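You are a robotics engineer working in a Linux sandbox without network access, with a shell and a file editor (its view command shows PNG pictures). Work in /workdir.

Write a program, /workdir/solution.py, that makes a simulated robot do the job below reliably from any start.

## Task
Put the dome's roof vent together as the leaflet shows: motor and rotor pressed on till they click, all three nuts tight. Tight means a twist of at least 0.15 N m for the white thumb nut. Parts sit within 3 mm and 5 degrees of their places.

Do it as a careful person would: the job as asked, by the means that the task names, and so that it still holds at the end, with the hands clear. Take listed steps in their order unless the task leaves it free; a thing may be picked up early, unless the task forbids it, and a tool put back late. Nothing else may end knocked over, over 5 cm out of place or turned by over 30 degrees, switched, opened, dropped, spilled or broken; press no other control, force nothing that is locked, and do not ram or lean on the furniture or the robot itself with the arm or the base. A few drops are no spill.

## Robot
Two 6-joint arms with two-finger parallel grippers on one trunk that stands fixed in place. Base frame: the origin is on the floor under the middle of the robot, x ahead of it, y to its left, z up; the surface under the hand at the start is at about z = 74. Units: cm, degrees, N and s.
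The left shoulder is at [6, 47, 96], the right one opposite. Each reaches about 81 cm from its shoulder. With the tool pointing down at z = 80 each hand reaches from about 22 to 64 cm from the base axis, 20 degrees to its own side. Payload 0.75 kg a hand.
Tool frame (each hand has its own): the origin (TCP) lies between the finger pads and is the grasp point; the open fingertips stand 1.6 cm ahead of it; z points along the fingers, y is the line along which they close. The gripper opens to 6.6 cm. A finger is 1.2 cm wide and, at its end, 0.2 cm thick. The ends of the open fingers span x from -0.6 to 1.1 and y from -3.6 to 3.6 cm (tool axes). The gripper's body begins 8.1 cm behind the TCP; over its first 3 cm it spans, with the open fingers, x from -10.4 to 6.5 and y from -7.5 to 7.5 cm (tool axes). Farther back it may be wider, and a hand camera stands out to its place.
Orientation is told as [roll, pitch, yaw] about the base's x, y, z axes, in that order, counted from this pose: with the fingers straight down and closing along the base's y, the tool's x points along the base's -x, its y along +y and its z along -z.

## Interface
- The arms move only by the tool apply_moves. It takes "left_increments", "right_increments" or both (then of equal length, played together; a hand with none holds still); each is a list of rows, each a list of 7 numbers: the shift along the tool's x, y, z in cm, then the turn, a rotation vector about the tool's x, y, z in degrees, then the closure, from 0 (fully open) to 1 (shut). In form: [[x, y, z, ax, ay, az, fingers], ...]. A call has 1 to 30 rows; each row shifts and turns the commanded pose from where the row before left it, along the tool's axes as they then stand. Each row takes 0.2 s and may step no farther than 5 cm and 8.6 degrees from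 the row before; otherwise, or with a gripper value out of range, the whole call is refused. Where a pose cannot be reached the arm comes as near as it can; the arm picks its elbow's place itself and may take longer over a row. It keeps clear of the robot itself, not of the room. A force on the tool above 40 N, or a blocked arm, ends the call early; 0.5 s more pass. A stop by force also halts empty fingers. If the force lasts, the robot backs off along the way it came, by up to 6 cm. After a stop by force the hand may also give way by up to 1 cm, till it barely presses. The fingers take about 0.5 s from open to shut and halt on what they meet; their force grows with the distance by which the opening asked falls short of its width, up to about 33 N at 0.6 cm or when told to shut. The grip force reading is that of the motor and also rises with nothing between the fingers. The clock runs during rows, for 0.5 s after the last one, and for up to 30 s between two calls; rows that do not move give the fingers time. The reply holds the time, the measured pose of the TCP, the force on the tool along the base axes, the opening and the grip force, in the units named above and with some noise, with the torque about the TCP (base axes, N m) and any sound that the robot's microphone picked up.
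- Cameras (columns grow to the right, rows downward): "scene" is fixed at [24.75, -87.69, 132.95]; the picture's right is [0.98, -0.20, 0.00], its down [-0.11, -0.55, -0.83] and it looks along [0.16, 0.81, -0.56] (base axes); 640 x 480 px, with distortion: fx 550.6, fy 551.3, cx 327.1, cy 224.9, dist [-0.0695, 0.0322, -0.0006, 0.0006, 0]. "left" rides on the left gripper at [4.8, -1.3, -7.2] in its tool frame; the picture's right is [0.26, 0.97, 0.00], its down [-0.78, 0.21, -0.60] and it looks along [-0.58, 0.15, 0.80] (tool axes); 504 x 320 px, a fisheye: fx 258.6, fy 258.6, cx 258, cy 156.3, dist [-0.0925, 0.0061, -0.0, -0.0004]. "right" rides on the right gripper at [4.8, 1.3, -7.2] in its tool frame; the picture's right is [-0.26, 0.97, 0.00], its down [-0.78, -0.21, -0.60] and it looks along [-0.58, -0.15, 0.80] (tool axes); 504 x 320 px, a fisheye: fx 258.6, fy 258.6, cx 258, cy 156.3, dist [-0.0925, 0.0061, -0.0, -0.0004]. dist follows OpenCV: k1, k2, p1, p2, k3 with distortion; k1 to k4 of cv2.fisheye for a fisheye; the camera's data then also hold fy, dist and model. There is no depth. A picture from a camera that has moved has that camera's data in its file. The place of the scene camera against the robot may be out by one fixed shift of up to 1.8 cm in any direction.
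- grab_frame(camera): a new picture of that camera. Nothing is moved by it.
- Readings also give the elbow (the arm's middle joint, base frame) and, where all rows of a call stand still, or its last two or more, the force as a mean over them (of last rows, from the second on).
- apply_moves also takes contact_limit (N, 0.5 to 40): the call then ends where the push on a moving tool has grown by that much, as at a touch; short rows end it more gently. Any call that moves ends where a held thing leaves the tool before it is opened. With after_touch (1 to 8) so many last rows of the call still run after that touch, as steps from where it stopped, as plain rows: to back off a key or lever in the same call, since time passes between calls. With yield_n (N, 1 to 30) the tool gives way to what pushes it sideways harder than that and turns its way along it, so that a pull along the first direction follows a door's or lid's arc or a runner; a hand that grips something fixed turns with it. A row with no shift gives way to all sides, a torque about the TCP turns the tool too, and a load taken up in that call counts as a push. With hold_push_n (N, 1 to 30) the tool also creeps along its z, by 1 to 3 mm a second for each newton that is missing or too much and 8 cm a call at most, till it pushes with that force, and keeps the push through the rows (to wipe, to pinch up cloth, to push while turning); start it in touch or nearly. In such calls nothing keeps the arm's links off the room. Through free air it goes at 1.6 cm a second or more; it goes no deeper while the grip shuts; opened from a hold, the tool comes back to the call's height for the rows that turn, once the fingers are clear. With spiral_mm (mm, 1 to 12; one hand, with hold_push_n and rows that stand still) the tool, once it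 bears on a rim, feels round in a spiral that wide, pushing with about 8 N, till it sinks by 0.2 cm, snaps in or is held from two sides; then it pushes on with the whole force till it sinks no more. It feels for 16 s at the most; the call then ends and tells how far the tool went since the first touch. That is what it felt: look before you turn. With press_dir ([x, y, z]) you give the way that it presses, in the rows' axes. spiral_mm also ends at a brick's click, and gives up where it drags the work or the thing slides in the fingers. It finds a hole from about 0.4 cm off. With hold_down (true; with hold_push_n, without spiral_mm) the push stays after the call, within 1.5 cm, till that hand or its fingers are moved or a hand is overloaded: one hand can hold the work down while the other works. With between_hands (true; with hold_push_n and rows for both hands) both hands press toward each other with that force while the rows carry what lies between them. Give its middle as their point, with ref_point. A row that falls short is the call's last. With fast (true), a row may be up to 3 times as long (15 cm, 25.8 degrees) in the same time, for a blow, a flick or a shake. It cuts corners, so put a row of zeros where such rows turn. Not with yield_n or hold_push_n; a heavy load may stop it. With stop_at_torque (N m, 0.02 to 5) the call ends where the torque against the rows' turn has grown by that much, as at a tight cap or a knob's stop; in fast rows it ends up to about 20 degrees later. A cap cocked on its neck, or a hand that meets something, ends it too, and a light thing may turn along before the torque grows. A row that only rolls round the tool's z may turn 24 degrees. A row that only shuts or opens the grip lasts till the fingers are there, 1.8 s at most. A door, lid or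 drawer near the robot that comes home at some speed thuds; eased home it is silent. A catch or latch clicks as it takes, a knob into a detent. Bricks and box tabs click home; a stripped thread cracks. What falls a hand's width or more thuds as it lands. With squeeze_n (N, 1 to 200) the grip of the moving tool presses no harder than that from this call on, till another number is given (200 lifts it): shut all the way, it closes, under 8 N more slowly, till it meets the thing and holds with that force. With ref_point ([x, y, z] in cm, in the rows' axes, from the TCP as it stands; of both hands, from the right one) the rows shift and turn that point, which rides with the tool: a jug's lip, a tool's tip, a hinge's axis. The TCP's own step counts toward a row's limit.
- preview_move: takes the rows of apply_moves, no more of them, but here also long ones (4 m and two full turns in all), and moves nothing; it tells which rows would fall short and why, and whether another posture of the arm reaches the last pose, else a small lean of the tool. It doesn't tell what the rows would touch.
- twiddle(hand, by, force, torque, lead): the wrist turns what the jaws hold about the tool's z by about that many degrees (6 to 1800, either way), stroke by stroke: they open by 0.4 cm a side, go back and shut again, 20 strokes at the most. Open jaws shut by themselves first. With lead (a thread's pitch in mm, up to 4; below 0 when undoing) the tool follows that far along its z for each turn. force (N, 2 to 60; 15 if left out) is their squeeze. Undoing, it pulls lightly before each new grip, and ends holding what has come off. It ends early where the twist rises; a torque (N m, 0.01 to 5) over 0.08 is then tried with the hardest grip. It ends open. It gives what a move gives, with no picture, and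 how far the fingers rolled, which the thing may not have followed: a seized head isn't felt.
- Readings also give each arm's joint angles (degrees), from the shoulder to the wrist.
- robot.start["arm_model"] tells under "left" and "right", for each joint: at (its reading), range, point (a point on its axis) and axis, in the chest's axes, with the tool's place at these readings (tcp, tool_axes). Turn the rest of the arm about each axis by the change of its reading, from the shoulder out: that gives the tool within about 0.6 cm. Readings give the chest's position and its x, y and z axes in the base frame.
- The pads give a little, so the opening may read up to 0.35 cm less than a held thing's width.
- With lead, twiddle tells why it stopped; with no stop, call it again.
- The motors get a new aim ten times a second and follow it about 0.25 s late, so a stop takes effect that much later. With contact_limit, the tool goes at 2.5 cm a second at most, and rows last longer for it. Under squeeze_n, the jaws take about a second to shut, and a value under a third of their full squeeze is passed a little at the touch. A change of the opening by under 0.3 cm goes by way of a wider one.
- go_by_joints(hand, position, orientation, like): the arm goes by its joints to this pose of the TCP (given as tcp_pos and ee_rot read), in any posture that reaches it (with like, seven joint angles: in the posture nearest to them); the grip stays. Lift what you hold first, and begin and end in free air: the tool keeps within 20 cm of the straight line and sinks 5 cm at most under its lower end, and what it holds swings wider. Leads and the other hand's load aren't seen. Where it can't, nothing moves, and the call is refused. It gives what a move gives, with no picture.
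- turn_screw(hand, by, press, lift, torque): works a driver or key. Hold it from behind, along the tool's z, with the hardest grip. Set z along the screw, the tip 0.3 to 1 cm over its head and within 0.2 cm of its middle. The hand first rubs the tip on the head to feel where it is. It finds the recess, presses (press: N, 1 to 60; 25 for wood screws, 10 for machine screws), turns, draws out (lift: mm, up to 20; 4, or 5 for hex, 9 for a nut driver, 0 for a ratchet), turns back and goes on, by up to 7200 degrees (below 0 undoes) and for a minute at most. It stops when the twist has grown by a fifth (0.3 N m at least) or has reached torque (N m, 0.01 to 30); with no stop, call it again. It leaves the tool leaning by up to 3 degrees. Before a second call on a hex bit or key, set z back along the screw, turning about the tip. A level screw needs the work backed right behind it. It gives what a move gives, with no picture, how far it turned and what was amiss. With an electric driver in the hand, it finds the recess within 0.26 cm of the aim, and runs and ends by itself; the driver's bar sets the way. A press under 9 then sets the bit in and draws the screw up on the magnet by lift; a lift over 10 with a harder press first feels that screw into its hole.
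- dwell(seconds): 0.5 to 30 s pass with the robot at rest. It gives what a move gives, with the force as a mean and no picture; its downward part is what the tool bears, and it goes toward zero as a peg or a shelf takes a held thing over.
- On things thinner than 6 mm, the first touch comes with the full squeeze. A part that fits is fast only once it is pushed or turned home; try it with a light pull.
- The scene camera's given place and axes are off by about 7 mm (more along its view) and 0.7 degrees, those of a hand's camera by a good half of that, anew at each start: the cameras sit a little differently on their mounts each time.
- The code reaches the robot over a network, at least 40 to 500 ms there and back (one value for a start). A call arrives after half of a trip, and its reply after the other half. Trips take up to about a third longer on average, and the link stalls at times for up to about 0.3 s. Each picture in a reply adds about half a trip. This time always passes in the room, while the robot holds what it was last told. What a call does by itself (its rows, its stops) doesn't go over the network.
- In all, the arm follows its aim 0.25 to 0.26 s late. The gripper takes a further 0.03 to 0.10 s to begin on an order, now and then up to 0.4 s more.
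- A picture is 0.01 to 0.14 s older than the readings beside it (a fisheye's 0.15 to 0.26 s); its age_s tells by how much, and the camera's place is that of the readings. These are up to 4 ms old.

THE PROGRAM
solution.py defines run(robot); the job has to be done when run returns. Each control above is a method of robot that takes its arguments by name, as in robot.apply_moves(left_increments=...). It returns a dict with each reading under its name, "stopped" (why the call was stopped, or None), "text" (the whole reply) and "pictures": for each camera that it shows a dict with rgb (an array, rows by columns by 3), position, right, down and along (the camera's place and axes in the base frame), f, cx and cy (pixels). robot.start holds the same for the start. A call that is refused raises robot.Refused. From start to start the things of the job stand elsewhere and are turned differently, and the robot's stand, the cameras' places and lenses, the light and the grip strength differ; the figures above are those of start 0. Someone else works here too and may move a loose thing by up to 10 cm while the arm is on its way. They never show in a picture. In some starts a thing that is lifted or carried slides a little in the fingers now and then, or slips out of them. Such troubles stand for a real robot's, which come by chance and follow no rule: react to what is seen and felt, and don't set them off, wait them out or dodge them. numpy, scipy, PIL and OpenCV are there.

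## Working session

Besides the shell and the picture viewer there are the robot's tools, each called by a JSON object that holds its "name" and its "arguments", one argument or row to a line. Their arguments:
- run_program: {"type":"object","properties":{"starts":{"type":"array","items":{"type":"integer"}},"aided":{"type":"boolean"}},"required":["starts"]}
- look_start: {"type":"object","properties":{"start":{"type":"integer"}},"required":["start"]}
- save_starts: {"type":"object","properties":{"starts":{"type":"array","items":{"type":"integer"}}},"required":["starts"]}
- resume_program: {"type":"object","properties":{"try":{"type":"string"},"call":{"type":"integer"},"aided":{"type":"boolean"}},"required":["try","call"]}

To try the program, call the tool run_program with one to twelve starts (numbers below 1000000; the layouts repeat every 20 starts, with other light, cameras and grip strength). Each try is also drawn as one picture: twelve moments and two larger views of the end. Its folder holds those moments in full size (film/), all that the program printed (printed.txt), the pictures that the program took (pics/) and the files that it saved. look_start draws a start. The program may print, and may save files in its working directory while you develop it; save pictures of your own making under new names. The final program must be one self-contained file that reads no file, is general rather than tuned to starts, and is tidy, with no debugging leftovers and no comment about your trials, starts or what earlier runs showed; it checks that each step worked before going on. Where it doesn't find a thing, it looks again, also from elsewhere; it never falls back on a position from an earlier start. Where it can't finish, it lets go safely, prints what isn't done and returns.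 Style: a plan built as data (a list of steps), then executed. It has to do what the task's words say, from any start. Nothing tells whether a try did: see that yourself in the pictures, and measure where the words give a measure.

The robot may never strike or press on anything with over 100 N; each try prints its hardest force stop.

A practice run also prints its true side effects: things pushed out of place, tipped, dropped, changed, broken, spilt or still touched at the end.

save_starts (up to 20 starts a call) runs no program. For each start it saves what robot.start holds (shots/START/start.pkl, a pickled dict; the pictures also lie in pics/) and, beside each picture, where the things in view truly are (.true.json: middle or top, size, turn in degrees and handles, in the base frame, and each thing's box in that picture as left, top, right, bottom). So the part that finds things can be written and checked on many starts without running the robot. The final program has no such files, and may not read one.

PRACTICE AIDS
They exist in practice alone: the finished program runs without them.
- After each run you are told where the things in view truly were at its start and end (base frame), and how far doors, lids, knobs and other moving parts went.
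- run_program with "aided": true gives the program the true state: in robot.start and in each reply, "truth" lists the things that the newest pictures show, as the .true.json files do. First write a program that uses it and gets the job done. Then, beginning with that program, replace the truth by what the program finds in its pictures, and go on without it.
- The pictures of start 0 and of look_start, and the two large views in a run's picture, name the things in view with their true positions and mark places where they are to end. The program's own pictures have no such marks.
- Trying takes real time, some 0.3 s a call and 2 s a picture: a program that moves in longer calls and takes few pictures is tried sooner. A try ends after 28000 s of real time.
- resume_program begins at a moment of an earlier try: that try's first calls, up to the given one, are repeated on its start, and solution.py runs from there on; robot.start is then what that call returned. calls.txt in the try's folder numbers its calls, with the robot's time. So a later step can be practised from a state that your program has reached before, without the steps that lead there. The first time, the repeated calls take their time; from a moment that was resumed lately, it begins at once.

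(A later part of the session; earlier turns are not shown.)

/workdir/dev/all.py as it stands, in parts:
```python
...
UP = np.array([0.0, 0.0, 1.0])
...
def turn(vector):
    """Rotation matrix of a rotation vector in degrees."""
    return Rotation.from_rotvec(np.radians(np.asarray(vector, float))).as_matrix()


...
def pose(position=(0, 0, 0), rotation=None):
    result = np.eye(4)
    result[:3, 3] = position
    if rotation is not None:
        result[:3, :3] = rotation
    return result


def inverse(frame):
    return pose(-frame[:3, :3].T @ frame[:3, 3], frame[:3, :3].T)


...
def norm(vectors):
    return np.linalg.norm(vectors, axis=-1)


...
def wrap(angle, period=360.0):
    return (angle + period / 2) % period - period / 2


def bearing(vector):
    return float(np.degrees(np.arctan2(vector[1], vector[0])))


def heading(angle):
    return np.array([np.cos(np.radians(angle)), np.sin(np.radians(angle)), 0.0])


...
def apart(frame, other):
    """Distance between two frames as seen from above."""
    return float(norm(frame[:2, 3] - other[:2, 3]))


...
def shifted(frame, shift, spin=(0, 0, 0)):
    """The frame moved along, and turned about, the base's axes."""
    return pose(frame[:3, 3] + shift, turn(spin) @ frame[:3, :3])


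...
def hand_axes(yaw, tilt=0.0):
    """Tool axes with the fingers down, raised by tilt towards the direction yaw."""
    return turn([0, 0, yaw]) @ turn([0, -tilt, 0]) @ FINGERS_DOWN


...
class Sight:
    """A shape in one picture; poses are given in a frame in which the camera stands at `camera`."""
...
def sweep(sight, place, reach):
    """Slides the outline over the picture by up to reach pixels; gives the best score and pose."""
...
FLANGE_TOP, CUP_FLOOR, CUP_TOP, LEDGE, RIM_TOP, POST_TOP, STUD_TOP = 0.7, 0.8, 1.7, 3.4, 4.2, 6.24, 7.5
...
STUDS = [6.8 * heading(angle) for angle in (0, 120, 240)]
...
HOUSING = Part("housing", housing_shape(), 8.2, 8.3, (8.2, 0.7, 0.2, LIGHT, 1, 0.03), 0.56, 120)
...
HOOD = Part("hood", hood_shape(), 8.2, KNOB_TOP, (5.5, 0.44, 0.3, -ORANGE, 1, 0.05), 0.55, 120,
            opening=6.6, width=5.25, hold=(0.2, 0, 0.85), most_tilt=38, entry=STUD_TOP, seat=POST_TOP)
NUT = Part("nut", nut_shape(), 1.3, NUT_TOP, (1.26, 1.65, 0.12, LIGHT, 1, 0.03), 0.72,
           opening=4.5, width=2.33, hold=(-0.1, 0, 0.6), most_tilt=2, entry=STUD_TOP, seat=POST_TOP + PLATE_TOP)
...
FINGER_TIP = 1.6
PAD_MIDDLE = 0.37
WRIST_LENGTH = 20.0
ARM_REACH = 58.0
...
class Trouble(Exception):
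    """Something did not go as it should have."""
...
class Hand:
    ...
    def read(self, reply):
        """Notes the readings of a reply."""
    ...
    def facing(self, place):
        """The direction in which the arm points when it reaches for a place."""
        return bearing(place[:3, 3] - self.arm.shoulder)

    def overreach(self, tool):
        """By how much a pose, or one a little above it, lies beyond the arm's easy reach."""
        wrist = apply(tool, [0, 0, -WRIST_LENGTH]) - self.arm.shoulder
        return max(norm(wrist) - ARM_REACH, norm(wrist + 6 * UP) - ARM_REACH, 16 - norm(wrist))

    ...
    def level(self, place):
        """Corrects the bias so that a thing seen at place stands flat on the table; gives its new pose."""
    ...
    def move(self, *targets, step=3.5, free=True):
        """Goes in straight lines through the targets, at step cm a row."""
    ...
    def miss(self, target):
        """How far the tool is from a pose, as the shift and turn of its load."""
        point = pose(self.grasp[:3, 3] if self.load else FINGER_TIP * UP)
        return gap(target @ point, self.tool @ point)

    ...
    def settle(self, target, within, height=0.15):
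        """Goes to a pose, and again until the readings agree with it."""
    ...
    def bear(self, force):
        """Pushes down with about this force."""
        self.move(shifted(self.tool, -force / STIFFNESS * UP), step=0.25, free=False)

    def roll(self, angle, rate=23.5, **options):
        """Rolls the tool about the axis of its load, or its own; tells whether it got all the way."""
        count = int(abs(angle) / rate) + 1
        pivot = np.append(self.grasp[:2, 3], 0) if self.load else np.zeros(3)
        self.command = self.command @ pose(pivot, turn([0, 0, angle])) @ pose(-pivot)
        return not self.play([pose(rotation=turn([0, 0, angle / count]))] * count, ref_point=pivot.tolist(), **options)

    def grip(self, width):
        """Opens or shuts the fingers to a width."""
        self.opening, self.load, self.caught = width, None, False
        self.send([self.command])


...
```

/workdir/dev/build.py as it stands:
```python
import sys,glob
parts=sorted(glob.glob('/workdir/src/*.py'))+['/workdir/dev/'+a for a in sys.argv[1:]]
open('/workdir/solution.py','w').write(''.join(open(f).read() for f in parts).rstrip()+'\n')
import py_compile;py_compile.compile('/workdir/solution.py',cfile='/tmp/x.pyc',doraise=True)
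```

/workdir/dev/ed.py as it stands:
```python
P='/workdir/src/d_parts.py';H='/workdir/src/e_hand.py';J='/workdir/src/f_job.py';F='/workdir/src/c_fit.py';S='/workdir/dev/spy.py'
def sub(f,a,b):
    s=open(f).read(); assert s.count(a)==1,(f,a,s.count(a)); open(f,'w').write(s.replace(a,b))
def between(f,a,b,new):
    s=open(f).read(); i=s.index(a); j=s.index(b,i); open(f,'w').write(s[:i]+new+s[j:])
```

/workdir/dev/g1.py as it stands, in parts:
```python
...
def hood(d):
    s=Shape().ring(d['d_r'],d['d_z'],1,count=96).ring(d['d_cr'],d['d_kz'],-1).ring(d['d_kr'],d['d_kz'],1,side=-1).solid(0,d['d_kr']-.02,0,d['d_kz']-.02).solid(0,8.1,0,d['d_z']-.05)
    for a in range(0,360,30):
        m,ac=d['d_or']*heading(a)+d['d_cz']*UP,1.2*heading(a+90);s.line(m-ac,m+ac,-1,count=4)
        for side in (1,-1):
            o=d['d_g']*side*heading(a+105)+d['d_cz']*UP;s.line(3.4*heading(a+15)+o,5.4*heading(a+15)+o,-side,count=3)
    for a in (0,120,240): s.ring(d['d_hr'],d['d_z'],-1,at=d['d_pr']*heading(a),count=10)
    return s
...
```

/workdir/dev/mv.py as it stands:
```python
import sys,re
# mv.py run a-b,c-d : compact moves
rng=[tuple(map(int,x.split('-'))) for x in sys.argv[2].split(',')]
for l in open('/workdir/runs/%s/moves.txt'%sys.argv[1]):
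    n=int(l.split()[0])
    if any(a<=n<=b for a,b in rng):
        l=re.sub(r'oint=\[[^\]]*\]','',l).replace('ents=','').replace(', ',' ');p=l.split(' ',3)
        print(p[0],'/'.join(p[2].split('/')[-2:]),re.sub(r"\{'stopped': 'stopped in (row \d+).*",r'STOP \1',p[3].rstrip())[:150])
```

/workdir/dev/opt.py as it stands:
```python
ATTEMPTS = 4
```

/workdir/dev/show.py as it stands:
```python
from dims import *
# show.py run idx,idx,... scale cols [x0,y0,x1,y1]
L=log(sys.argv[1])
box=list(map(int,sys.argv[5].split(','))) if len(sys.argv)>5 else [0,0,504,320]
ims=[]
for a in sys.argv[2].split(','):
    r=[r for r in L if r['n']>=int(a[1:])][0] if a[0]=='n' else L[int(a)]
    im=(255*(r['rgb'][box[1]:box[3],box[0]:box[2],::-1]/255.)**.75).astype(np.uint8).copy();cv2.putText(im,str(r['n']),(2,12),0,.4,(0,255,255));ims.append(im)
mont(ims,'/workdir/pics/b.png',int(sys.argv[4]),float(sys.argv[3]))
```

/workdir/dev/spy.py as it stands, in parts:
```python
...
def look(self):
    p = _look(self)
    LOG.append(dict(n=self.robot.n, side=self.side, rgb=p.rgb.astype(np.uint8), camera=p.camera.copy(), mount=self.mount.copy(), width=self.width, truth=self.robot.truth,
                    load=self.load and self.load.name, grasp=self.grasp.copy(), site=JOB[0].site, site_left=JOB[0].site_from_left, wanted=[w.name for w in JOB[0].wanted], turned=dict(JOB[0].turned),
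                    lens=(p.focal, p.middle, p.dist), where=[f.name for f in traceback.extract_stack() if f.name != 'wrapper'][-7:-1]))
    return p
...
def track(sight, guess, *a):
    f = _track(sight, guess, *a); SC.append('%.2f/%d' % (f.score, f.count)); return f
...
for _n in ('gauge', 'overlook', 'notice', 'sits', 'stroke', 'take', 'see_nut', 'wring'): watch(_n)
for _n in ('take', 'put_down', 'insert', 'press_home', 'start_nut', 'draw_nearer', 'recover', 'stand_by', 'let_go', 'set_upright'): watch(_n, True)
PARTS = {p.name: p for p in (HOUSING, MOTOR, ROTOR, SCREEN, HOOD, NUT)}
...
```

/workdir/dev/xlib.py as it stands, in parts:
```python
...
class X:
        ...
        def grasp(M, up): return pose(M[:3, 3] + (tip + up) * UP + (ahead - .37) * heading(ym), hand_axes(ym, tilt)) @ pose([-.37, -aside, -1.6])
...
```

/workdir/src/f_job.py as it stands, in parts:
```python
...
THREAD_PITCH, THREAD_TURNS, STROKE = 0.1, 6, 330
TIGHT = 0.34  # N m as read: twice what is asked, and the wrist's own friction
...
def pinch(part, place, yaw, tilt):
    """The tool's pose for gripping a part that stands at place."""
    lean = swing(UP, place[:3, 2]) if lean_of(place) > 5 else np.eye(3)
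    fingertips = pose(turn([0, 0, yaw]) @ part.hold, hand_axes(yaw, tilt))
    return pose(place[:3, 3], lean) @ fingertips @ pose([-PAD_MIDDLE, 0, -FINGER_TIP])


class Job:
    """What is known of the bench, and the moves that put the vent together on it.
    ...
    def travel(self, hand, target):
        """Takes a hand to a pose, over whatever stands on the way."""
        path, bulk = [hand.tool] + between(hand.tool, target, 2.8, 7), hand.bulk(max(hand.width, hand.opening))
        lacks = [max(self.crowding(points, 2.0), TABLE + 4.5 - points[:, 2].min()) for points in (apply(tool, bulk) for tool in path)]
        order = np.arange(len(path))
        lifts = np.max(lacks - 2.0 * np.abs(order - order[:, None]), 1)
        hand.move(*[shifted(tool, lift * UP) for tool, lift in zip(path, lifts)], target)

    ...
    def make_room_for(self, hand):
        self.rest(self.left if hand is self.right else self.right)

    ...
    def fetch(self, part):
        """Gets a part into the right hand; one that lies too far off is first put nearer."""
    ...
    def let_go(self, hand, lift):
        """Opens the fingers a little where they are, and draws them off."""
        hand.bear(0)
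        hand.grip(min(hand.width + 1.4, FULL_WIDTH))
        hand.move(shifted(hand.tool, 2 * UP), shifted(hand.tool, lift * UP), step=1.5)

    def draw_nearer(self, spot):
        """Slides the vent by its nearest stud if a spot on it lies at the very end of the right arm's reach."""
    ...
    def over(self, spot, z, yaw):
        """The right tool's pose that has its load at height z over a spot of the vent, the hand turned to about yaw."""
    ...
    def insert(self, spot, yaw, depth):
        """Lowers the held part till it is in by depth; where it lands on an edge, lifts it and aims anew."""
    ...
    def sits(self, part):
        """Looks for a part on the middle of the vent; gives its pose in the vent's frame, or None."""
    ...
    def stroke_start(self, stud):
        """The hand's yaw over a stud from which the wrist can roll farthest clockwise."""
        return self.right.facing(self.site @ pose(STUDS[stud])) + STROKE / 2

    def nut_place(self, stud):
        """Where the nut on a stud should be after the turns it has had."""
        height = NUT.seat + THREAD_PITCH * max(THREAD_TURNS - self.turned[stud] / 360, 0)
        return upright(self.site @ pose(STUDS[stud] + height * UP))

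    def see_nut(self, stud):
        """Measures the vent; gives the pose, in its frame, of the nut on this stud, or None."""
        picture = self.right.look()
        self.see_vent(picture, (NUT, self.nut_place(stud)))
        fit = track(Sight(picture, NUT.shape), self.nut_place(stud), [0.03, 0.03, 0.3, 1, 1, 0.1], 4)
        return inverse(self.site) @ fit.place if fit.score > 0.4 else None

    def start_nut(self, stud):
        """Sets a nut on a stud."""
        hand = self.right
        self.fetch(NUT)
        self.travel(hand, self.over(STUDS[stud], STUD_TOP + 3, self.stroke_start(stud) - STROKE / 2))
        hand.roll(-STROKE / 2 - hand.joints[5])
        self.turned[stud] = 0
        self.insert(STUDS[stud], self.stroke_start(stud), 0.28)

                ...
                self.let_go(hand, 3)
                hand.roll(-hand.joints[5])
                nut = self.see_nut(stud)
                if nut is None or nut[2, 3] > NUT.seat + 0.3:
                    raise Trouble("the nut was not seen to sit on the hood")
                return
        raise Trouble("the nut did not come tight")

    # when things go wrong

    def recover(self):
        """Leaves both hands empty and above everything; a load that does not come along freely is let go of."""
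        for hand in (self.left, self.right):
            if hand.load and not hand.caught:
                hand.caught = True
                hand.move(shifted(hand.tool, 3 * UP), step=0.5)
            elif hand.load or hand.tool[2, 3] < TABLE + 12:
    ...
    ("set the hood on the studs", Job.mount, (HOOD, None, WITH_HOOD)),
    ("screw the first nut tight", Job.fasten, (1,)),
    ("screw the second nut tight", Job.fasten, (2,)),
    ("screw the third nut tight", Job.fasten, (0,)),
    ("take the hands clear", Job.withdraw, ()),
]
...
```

View /workdir/pics/b.png

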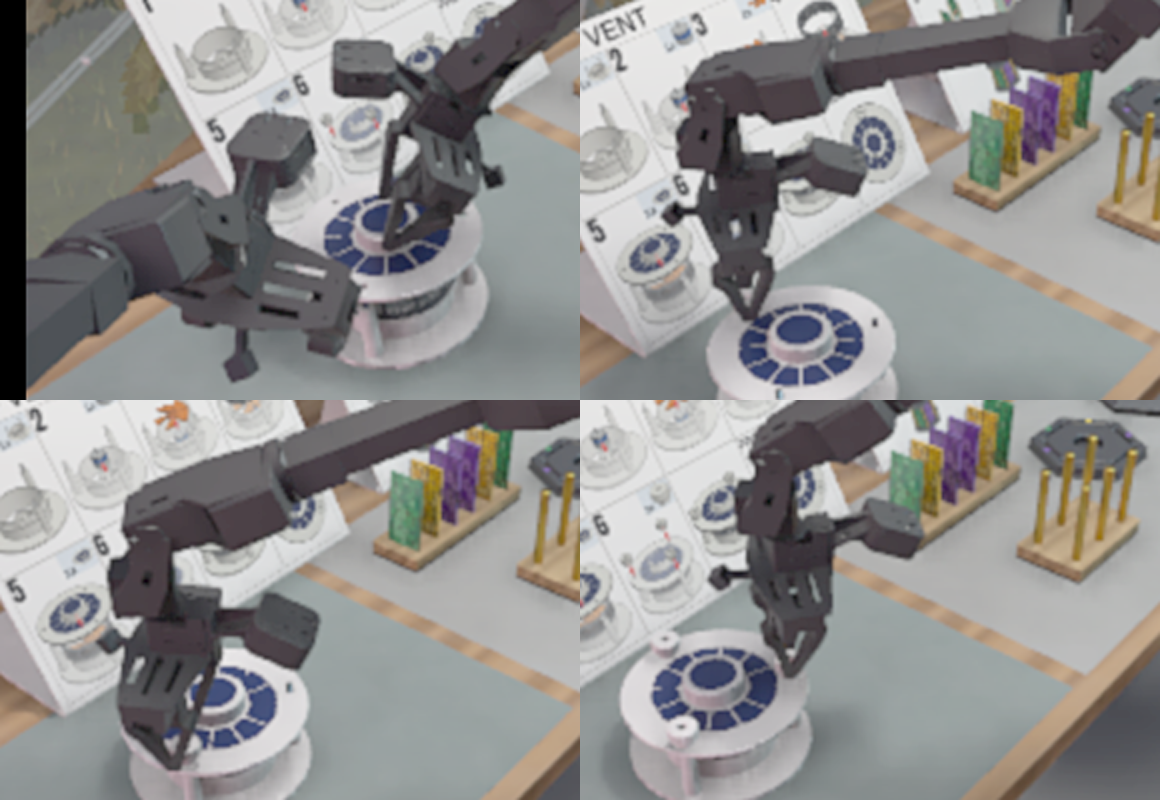

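```bash
cd /workdir; python3 - <<'EOF'
import sys;sys.path.insert(0,'dev')
from ed import *
between(J,'    def start_nut(','    # when things go wrong','''    def find_nut(self, stud):
        """Brings the empty hand over a stud; gives the pose, in the vent's frame, of the nut on it, or None."""
        hand = self.right
        hand.opening = NUT.opening
        self.travel(hand, shifted(pinch(NUT, self.nut_place(stud), self.stroke_start(stud) - STROKE / 2, 0), 3 * UP))
        return self.see_nut(stud)

    def leave_nut(self, stud):
        """Lets go of a nut and unwinds the wrist; gives what find_nut gives."""
        self.let_go(self.right, 3)
        self.right.roll(-self.right.joints[5])
        return self.find_nut(stud)

    def start_nut(self, stud):
        """Sets a nut on a stud and gives it its first turn."""
        hand = self.right
        self.draw_nearer(STUDS[stud])
        if stud in self.turned and self.find_nut(stud) is not None:
            self.regrip_nut(stud)
        else:
            self.fetch(NUT)
            self.travel(hand, self.over(STUDS[stud], STUD_TOP + 3, self.stroke_start(stud) - STROKE / 2))
            hand.roll(-STROKE / 2 - hand.joints[5])
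            self.turned[stud] = 0
            self.insert(STUDS[stud], self.stroke_start(stud), 0.28)
        self.stroke(stud)
        if self.leave_nut(stud) is None:
            raise Trouble("the nut did not stay on its stud")

    def hold_down(self):
        """Holds the vent to the bench with the left fingertips; the hand lies on its side, under the right one's sweep."""
        hand = self.left

        def fingertips(lift):
            site = self.site_from_left
            inward = hand.facing(site) + 25 + wrap(bearing(site[:3, 0]) - hand.facing(site) - 25, 120)
            spot = site[:3, 3] - 6.4 * heading(inward) + (NUT.seat + 0.2 + lift) * UP
            tools = (pose(spot, hand_axes(inward - aside, 66) @ turn([0, 0, 90])) @ FROM_TIPS for aside in range(0, 90, 3))
            return min(tools, key=lambda tool: max(hand.overreach(tool), -1))
        if apart(hand.tool, self.site) > HOUSING.radius + 4:
            self.make_room_for(hand)
            if self.sits(HOOD) is None:
                raise Trouble("the vent was not seen from the side")
            self.travel(hand, fingertips(5))
            fit = track(Sight(hand.look(), self.vent), self.site_from_left, [1, 1, 1, 3, 3, 3], 40)
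            if fit.score > 0.5:
                self.site_from_left = hand.level(fit.place)
            hand.grip(0)
            hand.settle(fingertips(1), 0.4, 0.4)
            hand.move(fingertips(-1.2), step=0.25, free=False)

    def regrip_nut(self, stud):
        """Lets go of the nut, rolls the wrist back and grips it again."""
        hand = self.right
        if hand.load:
            hand.bear(0)
            hand.grip(NUT.opening)
        hand.roll(-STROKE / 2 - hand.joints[5])
        for _ in range(4):
            if self.see_nut(stud) is None:
                raise Trouble("the nut was not seen on its stud")
            target = pinch(NUT, self.nut_place(stud), self.stroke_start(stud), 0)
            far = norm(hand.miss(target)[:3]) > 0.7
            hand.settle(target, 0.15)
            if not far:
                break
        hand.grip(0)
        if abs(hand.width - NUT.width) > 0.3:
            raise Trouble("the fingers did not close on the nut")
        hand.load, hand.grasp, hand.caught = NUT, inverse(hand.tool) @ self.nut_place(stud), True
        hand.grasp[1, 3] = 0

    def stroke(self, stud):
        """Turns the held nut as far as the wrist goes, slowly near the thread's end; tells whether it ran freely."""
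        hand, first, free = self.right, self.right.joints[5], True
        easy = min(360 * THREAD_TURNS - 80 - self.turned[stud], STROKE / 2 - first)
        hand.bear(7 if self.turned[stud] < 360 else 1)
        if easy > 10:
            free = hand.roll(easy, stop_at_torque=0.25)
        while free and hand.joints[5] < STROKE / 2 - 5:
            more = max(0.2 - max(hand.twist, 0), 0.08)
            free = hand.roll(min(STROKE / 2 - hand.joints[5], 89), 3, stop_at_torque=more) and hand.twist < 0.2
        self.turned[stud] += hand.joints[5] - first
        return free

    def wring(self):
        """Raises the twist on the held nut little by little; tells whether it stood the full measure, or all the fingers hold."""
        hand, twists = self.right, [0.0] * 3
        while len(twists) < 18 and np.mean(twists[-3:]) < TIGHT:
            hand.roll(0.7)
            twists.append(hand.twist)
        return np.mean(twists[-3:]) >= TIGHT or np.mean(twists[-7:]) > 0.8 * TIGHT

    def tighten(self, stud):
        """Screws a nut down stroke by stroke; where it stops, tries it with a fresh grip, which is clear of the hood."""
        if self.find_nut(stud) is None:
            self.start_nut(stud)
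        self.hold_down()
        self.find_nut(stud)
        free = True
        for _ in range(THREAD_TURNS + 6):
            self.regrip_nut(stud)
            if not free and self.wring():
                nut = self.leave_nut(stud)
                if nut is None or nut[2, 3] > NUT.seat + 0.3:
                    raise Trouble("the nut was not seen to sit on the hood")
                return
            free = self.stroke(stud)
        raise Trouble("the nut did not come tight")

''')
between(J,'    ("screw the first nut','    ("take the hands','''    ("start the first nut", Job.start_nut, (1,)),
    ("start the second nut", Job.start_nut, (2,)),
    ("start the third nut", Job.start_nut, (0,)),
    ("tighten the second nut", Job.tighten, (2,)),
    ("tighten the first nut", Job.tighten, (1,)),
    ("tighten the third nut", Job.tighten, (0,)),
''')
sub(H,'''PAD_MIDDLE = 0.37
''','''FROM_TIPS = pose([-0.37, 0, -FINGER_TIP])  # the tool as seen from the middle of the fingertips
''')
s=open(J).read().replace('pose([-PAD_MIDDLE, 0, -FINGER_TIP])','FROM_TIPS');open(J,'w').write(s)
sub(S,"'start_nut', 'draw_nearer',","'hold_down',")
EOF
grep -n PAD_MIDDLE src/*; grep CHECK runs/026_start4[34]/out.txt | cut -c1-60; grep -m2 "take/grip" runs/026_start44/moves.txt | rev | cut -c1-14 | rev; printf "ATTEMPTS = 1\nRESUME=('026_start44',5)\nLAST=8\n" > dev/opt.py;  python3 dev/build.py spy.py opt.py
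```

```text
runs/026_start43/out.txt:CHECK 0 0 t 0 real 0 lag [-0.2 -1.7
runs/026_start43/out.txt:CHECK 1 9 t 15.4 real 18 lag [-0.2 
runs/026_start43/out.txt:CHECK 2 47 t 68.5 real 93 lag [-0.3
runs/026_start43/out.txt:CHECK 3 74 t 97.2 real 134 lag [-0.
runs/026_start43/out.txt:CHECK 4 103 t 128.0 real 178 lag [-
runs/026_start43/out.txt:CHECK 5 140 t 165.3 real 232 lag [-
runs/026_start43/out.txt:CHECK 6 392 t 475.3 real 837 lag [-
runs/026_start43/out.txt:CHECK 8 736 t 895.3 real 1692 lag [
runs/026_start44/out.txt:CHECK 0 0 t 0 real 0 lag [-0.2 -1.7
runs/026_start44/out.txt:CHECK 1 9 t 16.1 real 18 lag [-0.2 
runs/026_start44/out.txt:CHECK 2 59 t 73.8 real 96 lag [-0.1
runs/026_start44/out.txt:CHECK 3 92 t 108.2 real 143 lag [-0
runs/026_start44/out.txt:CHECK 4 119 t 137.6 real 186 lag [-
runs/026_start44/out.txt:CHECK 5 151 t 172.4 real 229 lag [-
runs/026_start44/out.txt:CHECK 6 264 t 336.9 real 449 lag [-
runs/026_start44/out.txt:CHECK 7 385 t 506.5 real 744 lag [-
runs/026_start44/out.txt:CHECK 8 486 t 656.2 real 1041 lag [bash: rev: command not found
bash: rev: command not found
```

{"name": "resume_program", "arguments": {
  "try": "026_start44",
  "call": 151,
  "aided": true
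}}

```text
start 44: the program ran to its end; ended at 540 s after 302 calls; force stops 0; side effects: none; picture: runs/027_start44/film.png
truly, at the start (base frame, cm): vent housing middle [48.2, -14.2, 77.8], turned -90.0 degrees; insect screen middle [52.7, -33.6, 75.4], turned -91.0 degrees; solar hood middle [50.7, 5.8, 75.0], turned -90.0 degrees; fan motor middle [28.0, -18.3, 75.7], turned -65.0 degrees; fan rotor middle [34.7, -35.8, 75.0], turned -119.0 degrees; white thumb nut middle [39.8, -1.0, 74.8], turned -95.0 degrees; white thumb nut middle [32.0, 1.0, 74.8], turned -80.0 degrees; white thumb nut middle [31.4, -5.7, 74.8], turned -67.0 degrees; brass post middle [35.7, -59.2, 79.8], turned -90.0 degrees; brass post middle [40.7, -59.2, 79.8], turned -90.0 degrees; green mosaic pane middle [54.7, -52.9, 79.4], turned 0.0 degrees; yellow mosaic pane middle [54.7, -56.5, 79.4], turned 0.0 degrees; brass post middle [35.7, -64.2, 79.8], turned -90.0 degrees; brass post middle [40.7, -64.2, 79.8], turned -90.0 degrees; vent leaflet middle [72.0, -31.2, 87.3], turned -90.0 degrees; purple mosaic pane middle [54.7, -60.1, 79.4], turned 0.0 degrees
truly, at the end (base frame, cm): vent housing middle [45.5, -16.7, 77.8], turned -104.0 degrees; insect screen middle [45.5, -16.7, 78.8], turned -96.0 degrees; solar hood middle [45.5, -16.7, 81.2], turned -104.0 degrees; white thumb nut middle [40.7, -21.6, 82.0], turned 64.0 degrees; white thumb nut middle [43.6, -10.2, 81.5], turned 12.0 degrees; white thumb nut middle [52.1, -18.4, 82.0], turned 105.0 degrees; vent leaflet middle [72.0, -31.2, 87.3], turned -90.0 degrees; green mosaic pane middle [54.7, -52.9, 79.4], turned 0.0 degrees; brass post middle [40.7, -59.2, 79.8], turned -90.0 degrees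; brass post middle [35.7, -59.2, 79.8], turned -90.0 degrees; yellow mosaic pane middle [54.7, -56.5, 79.4], turned 0.0 degrees
truly, parts that move: dome door turns from 0 (shut) to 95 (open) degrees: 0 at the start, 0 to 0 on the way, 0 at the end
tighten the second nut: the nut was not seen on its stud
Not done: tighten the second nut; tighten the first nut; tighten the third nut; take the hands clear
 real 797 cpu 9
```

```bash
cd /workdir; cat > dev/o.sh <<'EOF'
#!/bin/bash
# o.sh run from-pattern [exclude-regex] [width]
sed -n "/$2/,\$p" /workdir/runs/$1*/out.txt | grep -Ev "${3:-^   [0-9]* gauge}" | sed -e 's/(right hand): the torque.*//; s/, / /g; s/  */ /g; s/ lag .*//' | cut -c1-${4:-150}
EOF
chmod +x dev/o.sh; dev/o.sh 027 "== start" | head -120
```

```text
== start the first nut
> 160 186.3 let_go right 5
 165 overlook True 0.90/188 TRUE [46.1 -16.3 77.8] y-94 t0 b[ 0. -0.1 1.1 -2.5]
> 165 192.4 take right nut [33.04 -5.44 73.95] y-0.0 t[0. 0.]
 175 take True r0.93 r0.93 r0.95 r0.89 r0.57 0.87/77 0.83/77 0.86/54 G [ 0.4 -0.01 2.07] [0.2 0.2] TRUE [31.5 -5.6 74.9] y-67 t0 | [46.1 -16.3 77.8] y
> 177 209.7 insert [-3.4 5.89 0. ] 197.32 0.28
 192 stroke True G [ 0.36 -0.01 2.05] [0.9 0.2] TRUE [53.1 -16.7 82.0] y117 t0 | [46.3 -16.4 77.8] y-92 t0 
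> 192 225.0 let_go right 3
 198 see_nut [-3.39 5.89 7.11] y0.0 t[ 0.4 -0.4] 0.88/86 0.77/77 TRUE [53.1 -16.7 82.0] y117 t0 | [46.3 -16.4 77.8] y-92 t0 
CHECK 6 198 t 231.8 real 255
== start the second nut
> 198 231.8 take right nut [33.19 1.21 74.03] y-0.0 t[0. 0.]
 209 take True r0.87 r0.87 r0.55 r0.50 0.89/76 0.82/77 0.89/54 G [ 0.22 -0.01 2.2 ] [0.5 0.3] TRUE [32.1 1.0 74.9] y-80 t0 | [46.3 -16.4 77.8] y-92 t0
> 211 249.2 insert [-3.4 -5.89 0. ] 209.66 0.28
 238 stroke True G [-0.03 -0.06 2.21] [0.7 1.2] TRUE [43.1 -10.1 82.0] y84 t0 | [46.3 -16.1 77.8] y-92 t0 
> 238 274.9 let_go right 3
 244 see_nut [-3.39 -5.93 6.92] y0.0 t[-0. -1.4] 0.92/199 0.72/77 TRUE [43.1 -10.1 82.0] y84 t0 | [46.3 -16.1 77.8] y-92 t0 
CHECK 7 244 t 281.9 real 338
== start the third nut
> 244 281.9 take right nut [40.94 -1.13 73.99] y-0.0 t[0. 0.]
 255 take True r0.90 r0.91 0.88/77 0.85/77 0.89/53 G [0.22 0.01 2.23] [-1.4 -0.4] TRUE [39.9 -1.0 74.9] y-96 t0 | [46.3 -16.1 77.8] y-92 t0 
> 257 299.8 insert [6.8 0. 0. ] 199.92 0.28
 269 stroke True G [0.3 0.01 2.21] [-0.2 -0.3] TRUE [42.6 -21.8 82.0] y76 t0 | [46.2 -16.1 77.8] y-93 t0 
> 269 313.1 let_go right 3
 275 see_nut [ 6.8 -0.01 7.08] y0.0 t[ 0.1 -0.4] 0.87/198 0.83/77 TRUE [42.6 -21.8 82.0] y76 t0 | [46.2 -16.1 77.8] y-93 t0 
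CHECK 8 275 t 320.7 real 400
== tighten the second nut
 277 see_nut [-3.4 -5.93 7.02] y0.0 t[ 0.1 -1.2] 0.90/196 0.59/77 TRUE [43.1 -10.1 82.0] y84 t0 | [46.2 -16.1 77.8] y-93 t0 
> 277 323.3 hold_down
> 278 327.2 stand_by
 280 sits [0.07 0.11 6.22] y-0.6 t[ 0.1 -0.2] 0.75/288 0.62/105 0.75/106 TRUE [46.3 -16.1 81.2] y-93 t0 | [46.2 -16.1 77.8] y-93 t0 
 287 see_nut [-3.41 -5.94 7.2 ] y-0.0 t[-0.4 -1.1] 0.89/194 0.73/77 TRUE [43.1 -10.1 82.0] y84 t0 | [46.2 -16.1 77.8] y-93 t0 
 289 see_nut [-3.44 -5.92 7.17] y-0.0 t[-1.2 -0.5] 0.82/138 0.58/78 TRUE [43.1 -10.1 82.0] y84 t0 | [46.2 -16.1 77.8] y-93 t0 
 294 see_nut [-3.44 -5.92 7.1 ] y-0.0 t[-1.3 -0.6] 0.83/103 0.66/77 TRUE [43.1 -10.1 82.0] y84 t0 | [46.2 -16.1 77.8] y-93 t0 
 ! 297 355.7 apply_moves {'stopped': 'stopped in row 6 
 297 stroke False G [0.31 0. 2.14] [-0. -0.] TRUE [43.9 -10.5 82.0] y10 t0 | [46.5 -16.7 77.8] y-97 t0 
 301 see_nut [-3.43 -5.9 7.11] y-0.0 t[-0.5 -0.5] 0.82/102 0.68/76 TRUE [43.5 -10.3 82.0] y11 t0 | [46.4 -16.5 77.8] y-95 t0 
 323 wring False G [0.3 0. 2.32] [-0. -0.2] TRUE [43.6 -10.3 82.0] y0 t0 | [46.4 -16.5 77.8] y-95 t0 
 ! 325 383.3 apply_moves {'stopped': 'stopped in row 6 
 325 stroke False G [0.3 0. 2.32] [-0. -0.2] TRUE [43.6 -10.4 81.9] y-89 t0 | [46.4 -16.6 77.8] y-95 t0 
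 329 see_nut [-3.42 -5.88 6.97] y0.0 t[-0.3 0.4] 0.85/113 0.70/77 TRUE [43.6 -10.4 81.9] y-87 t0 | [46.4 -16.6 77.8] y-95 t0 
 351 wring False G [-0.3 0. 2.84] [ 1.4 -0.5] TRUE [43.6 -10.1 82.2] y-96 t1 | [46.5 -16.2 77.9] y-95 t1 
 353 stroke True G [-0.3 0. 2.84] [ 1.4 -0.5] TRUE [43.5 -10.3 81.9] y-51 t0 | [46.5 -16.5 77.8] y-94 t0 
 357 see_nut [-3.42 -5.89 6.89] y0.0 t[-0.5 0.2] 0.86/115 0.61/77 TRUE [43.5 -10.3 81.9] y-51 t0 | [46.5 -16.5 77.8] y-94 t0 
 359 see_nut [-3.42 -5.87 6.92] y0.0 t[-0.7 0.5] 0.84/105 0.70/77 TRUE [43.5 -10.3 81.9] y-51 t0 | [46.5 -16.5 77.8] y-94 t0 
 362 stroke True G [0.29 0. 2.06] [-0. -0.] TRUE [43.6 -10.3 81.8] y-19 t0 | [46.5 -16.5 77.8] y-94 t0 
 366 see_nut [-3.4 -5.87 6.8 ] y-0.0 t[-0. 0.6] 0.85/110 0.63/78 TRUE [43.6 -10.3 81.8] y-19 t0 | [46.5 -16.5 77.8] y-94 t0 
 370 stroke True G [0.3 0. 2.34] [ 0.2 -0. ] TRUE [43.5 -10.3 81.7] y12 t0 | [46.5 -16.4 77.8] y-95 t0 
 374 see_nut [-3.4 -5.87 6.73] y0.0 t[-0.1 0.7] 0.86/115 0.72/77 TRUE [43.5 -10.3 81.7] y12 t0 | [46.5 -16.4 77.8] y-95 t0 
 380 stroke True G [0.21 0. 2.06] [-0.1 -0.4] TRUE [43.6 -10.3 81.6] y42 t0 | [46.5 -16.4 77.8] y-95 t0 
 384 see_nut [-3.39 -5.88 6.64] y-0.0 t[0.2 0.4] 0.85/106 0.64/78 TRUE [43.6 -10.3 81.6] y42 t0 | [46.5 -16.4 77.8] y-95 t0 
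 390 stroke True G [0.21 0. 2.33] [ 0.4 -0.2] TRUE [43.6 -10.3 81.5] y73 t0 | [46.5 -16.4 77.8] y-95 t0 
 394 see_nut [-3.4 -5.87 6.58] y-0.0 t[0. 0.7] 0.84/108 0.70/77 TRUE [43.6 -10.3 81.5] y73 t0 | [46.5 -16.4 77.8] y-95 t0 
 ! 403 493.6 apply_moves {'stopped': 'stopped in row 15 
 403 stroke False G [0.34 0. 2.04] [-0.1 0.1] TRUE [43.6 -10.3 81.5] y33 t0 | [46.5 -16.5 77.8] y-95 t0 
 407 see_nut [-3.39 -5.87 6.54] y-0.0 t[0.1 0.6] 0.82/100 0.60/77 TRUE [43.6 -10.3 81.5] y33 t0 | [46.5 -16.5 77.8] y-95 t0 
 423 wring False G [0.23 0. 2.06] [-0.2 -0.1] TRUE [43.8 -10.4 81.5] y24 t0 | [46.4 -16.6 77.8] y-98 t0 
 ! 425 514.4 apply_moves {'stopped': 'stopped in row 3 
 425 stroke False G [0.23 0. 2.06] [-0.2 -0.1] TRUE [43.8 -10.3 81.5] y24 t0 | [46.3 -16.6 77.8] y-98 t0 
 429 see_nut [-3.39 -5.87 6.54] y-0.0 t[0.3 0.6] 0.84/110 0.71/77 TRUE [43.8 -10.4 81.5] y24 t0 | [46.4 -16.7 77.8] y-98 t0 
 447 wring False G [0.14 0. 2.28] [0.4 0.1] TRUE [43.6 -10.2 81.6] y15 t0 | [45.5 -16.8 77.8] y-104 t0 
 ! 449 536.6 apply_moves {'stopped': 'stopped in row 3 
 449 stroke False G [0.14 0. 2.28] [0.4 0.1] TRUE [43.6 -10.2 81.5] y12 t0 | [45.5 -16.7 77.8] y-104 t0 
 453 see_nut 0.54/122 0.25/77 TRUE [43.6 -10.2 81.5] y12 t0 | [45.5 -16.7 77.8] y-104 t0 
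tighten the second nut: the nut was not seen on its stud
Not done: tighten the second nut; tighten the first nut; tighten the third nut; take the hands clear
```

```bash
cd /workdir; python3 dev/mv.py 027_start44 279-297,324-325,336-340,349-353,398-403,410-423,433-447; cd dev; python3 show.py 027 n282,n287,n294,n453 1.1 2
```

```text
279 travel/move l 15 [40.87 -0.75 84.19] [2.2 -22.2 -74.6] F [-5.2 8.1 0.8] T [0.07 0.01 -0.06] w 6.6 0.0
281 travel/move l 13 [38.61 -15.75 87.08] [68.2 2.8 -120.0] F [-3.2 9.0 2.1] T [0.06 0.0 0.16] w 6.6 0.1
283 hold_down/grip l 1 [38.55 -15.89 86.99] [68.2 2.9 -120.4] F [-2.2 10.3 2.5] T [-0.03 0.06 -0.17] w 0.0 24.4
284 settle/move l 3 [38.57 -15.81 82.88] [68.0 3.0 -120.8] F [-4.4 10.5 4.5] T [0.01 -0.01 0.17] w 0.0 24.3
285 hold_down/move l 9 [38.66 -16.07 81.77] [68.9 2.7 -120.9] F [-3.9 11.7 8.3] T [-0.03 0.06 -0.1] w 0.0 23.7
286 travel/move r 14 [43.81 -10.42 86.69] [-0.9 2.2 44.6] F [-7.3 -6.5 -0.7] T [0.08 -0.04 -0.04] w 4.54 0.0
288 regrip_nut/roll r 8  [43.91 -10.38 86.84] [1.7 -1.7 -151.0] F [-4.1 -2.8 0.2] T [-0.04 0.01 0.0] w 4.54 0.1
290 settle/move r 3 [43.29 -10.74 83.02] [2.8 -1.4 -149.0] F [1.1 0.7 1.7] T [-0.08 0.14 0.0] w 4.54 0.1
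291 settle/move r 1 [43.21 -10.72 82.99] [2.8 -1.3 -149.1] F [7.7 7.4 -1.2] T [-0.13 0.09 -0.03] w 4.54 0.1
292 settle/move r 1 [43.22 -10.67 83.12] [2.7 -1.2 -149.1] F [4.3 4.9 -2.8] T [0.03 -0.1 0.01] w 4.54 0.1
293 settle/move r 1 [43.2 -10.61 83.29] [2.8 -1.0 -148.9] F [7.1 6.8 -1.8] T [0.01 0.01 -0.03] w 4.54 0.0
295 regrip_nut/grip r 1 [43.19 -10.63 83.33] [2.9 -0.7 -148.8] F [9.4 9.7 0.0] T [-0.11 0.33 0.01] w 2.38 30.8
296 bear/move r 2 [43.17 -10.61 83.36] [2.9 -0.6 -148.8] F [-0.6 0.0 14.1] T [-0.11 0.24 -0.02] w 2.38 30.9
297 stroke/roll r 15  rque=0.25 [44.2 -11.03 83.18] [0.0 3.5 120.5] F [10.1 2.9 4.3] T [0.01 0.15 -0.08] w 2.22 31.1 STOP row 6
324 bear/move r 1 [43.59 -10.85 83.43] [2.4 -0.9 -159.7] F [4.2 0.5 12.2] T [-0.13 -0.06 -0.06] w 2.23 31.3
325 stroke/roll r 14  rque=0.25 [43.74 -10.55 83.37] [0.9 2.2 111.3] F [4.1 4.5 6.3] T [-0.03 0.12 -0.01] w 2.23 30.8 STOP row 6
336 regrip_nut/grip r 1 [44.03 -10.53 83.95] [1.7 -0.5 -150.1] F [-0.2 -1.0 -0.2] T [0.0 0.09 -0.01] w 2.21 31.2
337 wring/roll r 1  [44.04 -10.52 83.97] [1.7 -0.4 -150.5] F [-0.5 -1.7 -0.4] T [0.01 0.06 0.03] w 2.21 30.9
338 wring/roll r 1  [44.05 -10.52 83.99] [1.7 -0.4 -151.0] F [5.3 3.2 0.1] T [-0.08 0.19 0.05] w 2.21 31.2
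339 wring/roll r 1  [44.06 -10.51 84.0] [1.6 -0.3 -151.6] F [4.9 3.1 -0.2] T [-0.13 0.16 0.01] w 2.21 30.6
340 wring/roll r 1  [44.08 -10.52 84.02] [1.6 -0.2 -152.6] F [5.1 2.9 -0.4] T [-0.14 0.17 0.06] w 2.21 31.0
349 wring/roll r 1  [44.11 -10.46 84.13] [1.5 0.1 -158.9] F [1.6 -0.4 -7.6] T [0.14 -0.1 0.1] w 2.22 31.0
350 wring/roll r 1  [44.11 -10.46 84.15] [1.5 0.1 -159.3] F [1.3 -0.4 -7.4] T [0.12 -0.09 0.06] w 2.22 31.4
351 wring/roll r 1  [44.12 -10.46 84.16] [1.5 0.2 -160.3] F [0.7 -0.4 -6.4] T [0.17 -0.1 0.01] w 2.22 30.9
352 bear/move r 1 [43.99 -10.38 83.9] [1.2 0.3 -159.7] F [1.2 5.5 10.8] T [-0.24 0.1 -0.08] w 2.23 30.9
353 stroke/roll r 14  rque=0.25 [43.93 -10.5 83.73] [1.5 -0.8 -118.7] F [-4.1 -3.6 2.9] T [-0.09 -0.16 0.04] w 2.22 30.9
398 settle/move r 1 [43.73 -10.8 82.55] [2.0 -2.3 -149.6] F [-3.4 -3.7 -2.7] T [0.05 -0.14 0.0] w 4.54 0.0
399 settle/move r 1 [43.74 -10.62 83.26] [2.0 -1.7 -150.1] F [0.8 2.3 -3.2] T [-0.03 0.11 -0.04] w 4.54 0.2
400 settle/move r 1 [43.76 -10.85 82.92] [2.2 -2.0 -150.3] F [1.8 1.2 2.6] T [-0.08 0.11 0.0] w 4.54 0.1
401 regrip_nut/grip r 1 [43.67 -10.85 82.72] [2.2 -2.2 -150.4] F [-2.8 -1.9 5.9] T [0.06 -0.01 0.01] w 2.38 31.0
402 bear/move r 1 [43.68 -10.84 82.72] [2.2 -2.2 -150.3] F [-1.7 -1.6 8.5] T [-0.09 0.2 0.0] w 2.38 30.9
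403 stroke/roll r 30  rque=0.19 [43.63 -10.69 82.69] [3.0 -0.3 169.4] F [-2.5 -1.3 1.3] T [0.06 -0.08 -0.13] w 2.38 31.1 STOP row 15
410 wring/roll r 1  [43.78 -10.78 82.75] [2.1 -2.1 -150.8] F [1.1 0.6 -0.4] T [0.07 0.22 0.14] w 2.38 31.0
411 wring/roll r 1  [43.79 -10.78 82.75] [2.1 -2.1 -151.6] F [1.1 0.5 -0.3] T [-0.01 0.26 0.16] w 2.38 30.6
412 wring/roll r 1  [43.77 -10.81 82.8] [2.2 -2.2 -152.2] F [-4.0 -5.0 0.1] T [0.01 0.06 0.16] w 2.38 31.1
413 wring/roll r 1  [43.87 -10.77 82.78] [2.2 -1.9 -152.9] F [1.5 1.7 -0.4] T [-0.05 0.23 0.14] w 2.38 31.2
414 wring/roll r 1  [43.84 -10.77 82.78] [2.2 -2.0 -153.7] F [-2.3 -4.1 0.2] T [0.12 -0.24 0.18] w 2.38 30.7
415 wring/roll r 1  [43.88 -10.77 82.78] [2.3 -1.9 -154.8] F [1.6 -0.6 0.5] T [0.0 0.21 0.12] w 2.38 31.1
416 wring/roll r 1  [43.88 -10.78 82.78] [2.2 -1.9 -155.0] F [-3.1 -2.3 -0.1] T [0.08 -0.17 0.23] w 2.38 30.8
417 wring/roll r 1  [43.9 -10.78 82.78] [2.3 -1.8 -156.0] F [1.7 -0.6 0.4] T [-0.02 0.22 0.18] w 2.38 31.2
418 wring/roll r 1  [43.87 -10.8 82.79] [2.4 -1.9 -156.7] F [-2.9 -4.0 -0.5] T [0.36 -0.06 0.13] w 2.38 31.4
419 wring/roll r 1  [43.88 -10.8 82.79] [2.4 -1.9 -157.0] F [1.2 0.3 0.5] T [-0.29 0.13 0.15] w 2.38 30.7
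420 wring/roll r 1  [43.92 -10.79 82.78] [2.3 -1.8 -157.5] F [2.0 0.3 0.5] T [-0.29 0.01 0.23] w 2.38 30.8
421 wring/roll r 1  [43.91 -10.79 82.79] [2.3 -1.8 -157.8] F [-3.1 -4.6 -0.4] T [0.14 -0.19 0.25] w 2.38 31.0
422 wring/roll r 1  [43.95 -10.81 82.8] [2.4 -1.6 -159.2] F [-0.3 -2.4 -0.5] T [-0.04 0.08 0.2] w 2.38 30.8
423 wring/roll r 1  [43.92 -10.82 82.8] [2.4 -1.7 -159.9] F [-2.9 -4.0 0.0] T [0.11 -0.13 0.18] w 2.38 31.2
433 wring/roll r 1  [43.97 -10.77 82.95] [2.3 -1.7 -150.5] F [6.6 4.8 0.5] T [0.05 -0.09 0.17] w 2.38 31.4
434 wring/roll r 1  [43.96 -10.77 82.96] [2.3 -1.7 -150.7] F [5.6 3.8 0.0] T [0.07 -0.13 0.24] w 2.38 31.1
435 wring/roll r 1  [43.84 -10.66 83.0] [2.3 -1.7 -152.1] F [2.9 3.0 0.3] T [0.35 -0.01 0.11] w 2.38 30.9
436 wring/roll r 1  [43.82 -10.65 83.01] [2.3 -1.7 -152.4] F [1.0 0.1 0.3] T [0.25 -0.22 0.19] w 2.38 31.3
437 wring/roll r 1  [43.81 -10.67 83.03] [2.4 -1.7 -153.2] F [-0.6 -1.6 -0.8] T [0.43 -0.04 0.05] w 2.38 31.2
438 wring/roll r 1  [43.83 -10.64 82.98] [2.4 -1.5 -153.5] F [4.6 3.6 0.3] T [0.27 0.05 0.12] w 2.38 30.5
439 wring/roll r 1  [43.79 -10.63 82.98] [2.4 -1.6 -154.4] F [0.9 0.8 -0.6] T [0.18 -0.24 0.22] w 2.38 31.2
440 wring/roll r 1  [43.78 -10.65 83.01] [2.4 -1.6 -155.6] F [0.3 -1.1 -0.9] T [0.41 -0.05 0.12] w 2.38 30.5
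441 wring/roll r 1  [43.78 -10.66 83.02] [2.4 -1.6 -155.9] F [0.1 0.6 0.0] T [0.18 -0.25 0.21] w 2.38 30.8
442 wring/roll r 1  [43.87 -10.66 83.01] [2.5 -1.3 -156.6] F [8.4 8.2 -0.2] T [-0.21 0.15 0.14] w 2.38 31.3
443 wring/roll r 1  [43.85 -10.65 83.03] [2.5 -1.3 -157.2] F [0.9 0.5 0.8] T [0.15 -0.21 0.24] w 2.38 31.1
444 wring/roll r 1  [43.83 -10.64 83.05] [2.4 -1.3 -157.8] F [0.9 0.5 0.2] T [0.18 -0.21 0.25] w 2.38 31.0
445 wring/roll r 1  [43.83 -10.67 83.06] [2.5 -1.3 -158.5] F [1.5 0.8 0.8] T [0.14 -0.17 0.17] w 2.38 30.8
446 wring/roll r 1  [43.82 -10.65 83.08] [2.6 -1.3 -159.9] F [0.1 -1.0 0.1] T [0.39 -0.08 0.15] w 2.38 30.7
447 wring/roll r 1  [43.82 -10.65 83.09] [2.6 -1.3 -160.2] F [1.1 -0.8 -0.1] T [0.21 -0.16 0.2] w 2.38 31.1
```

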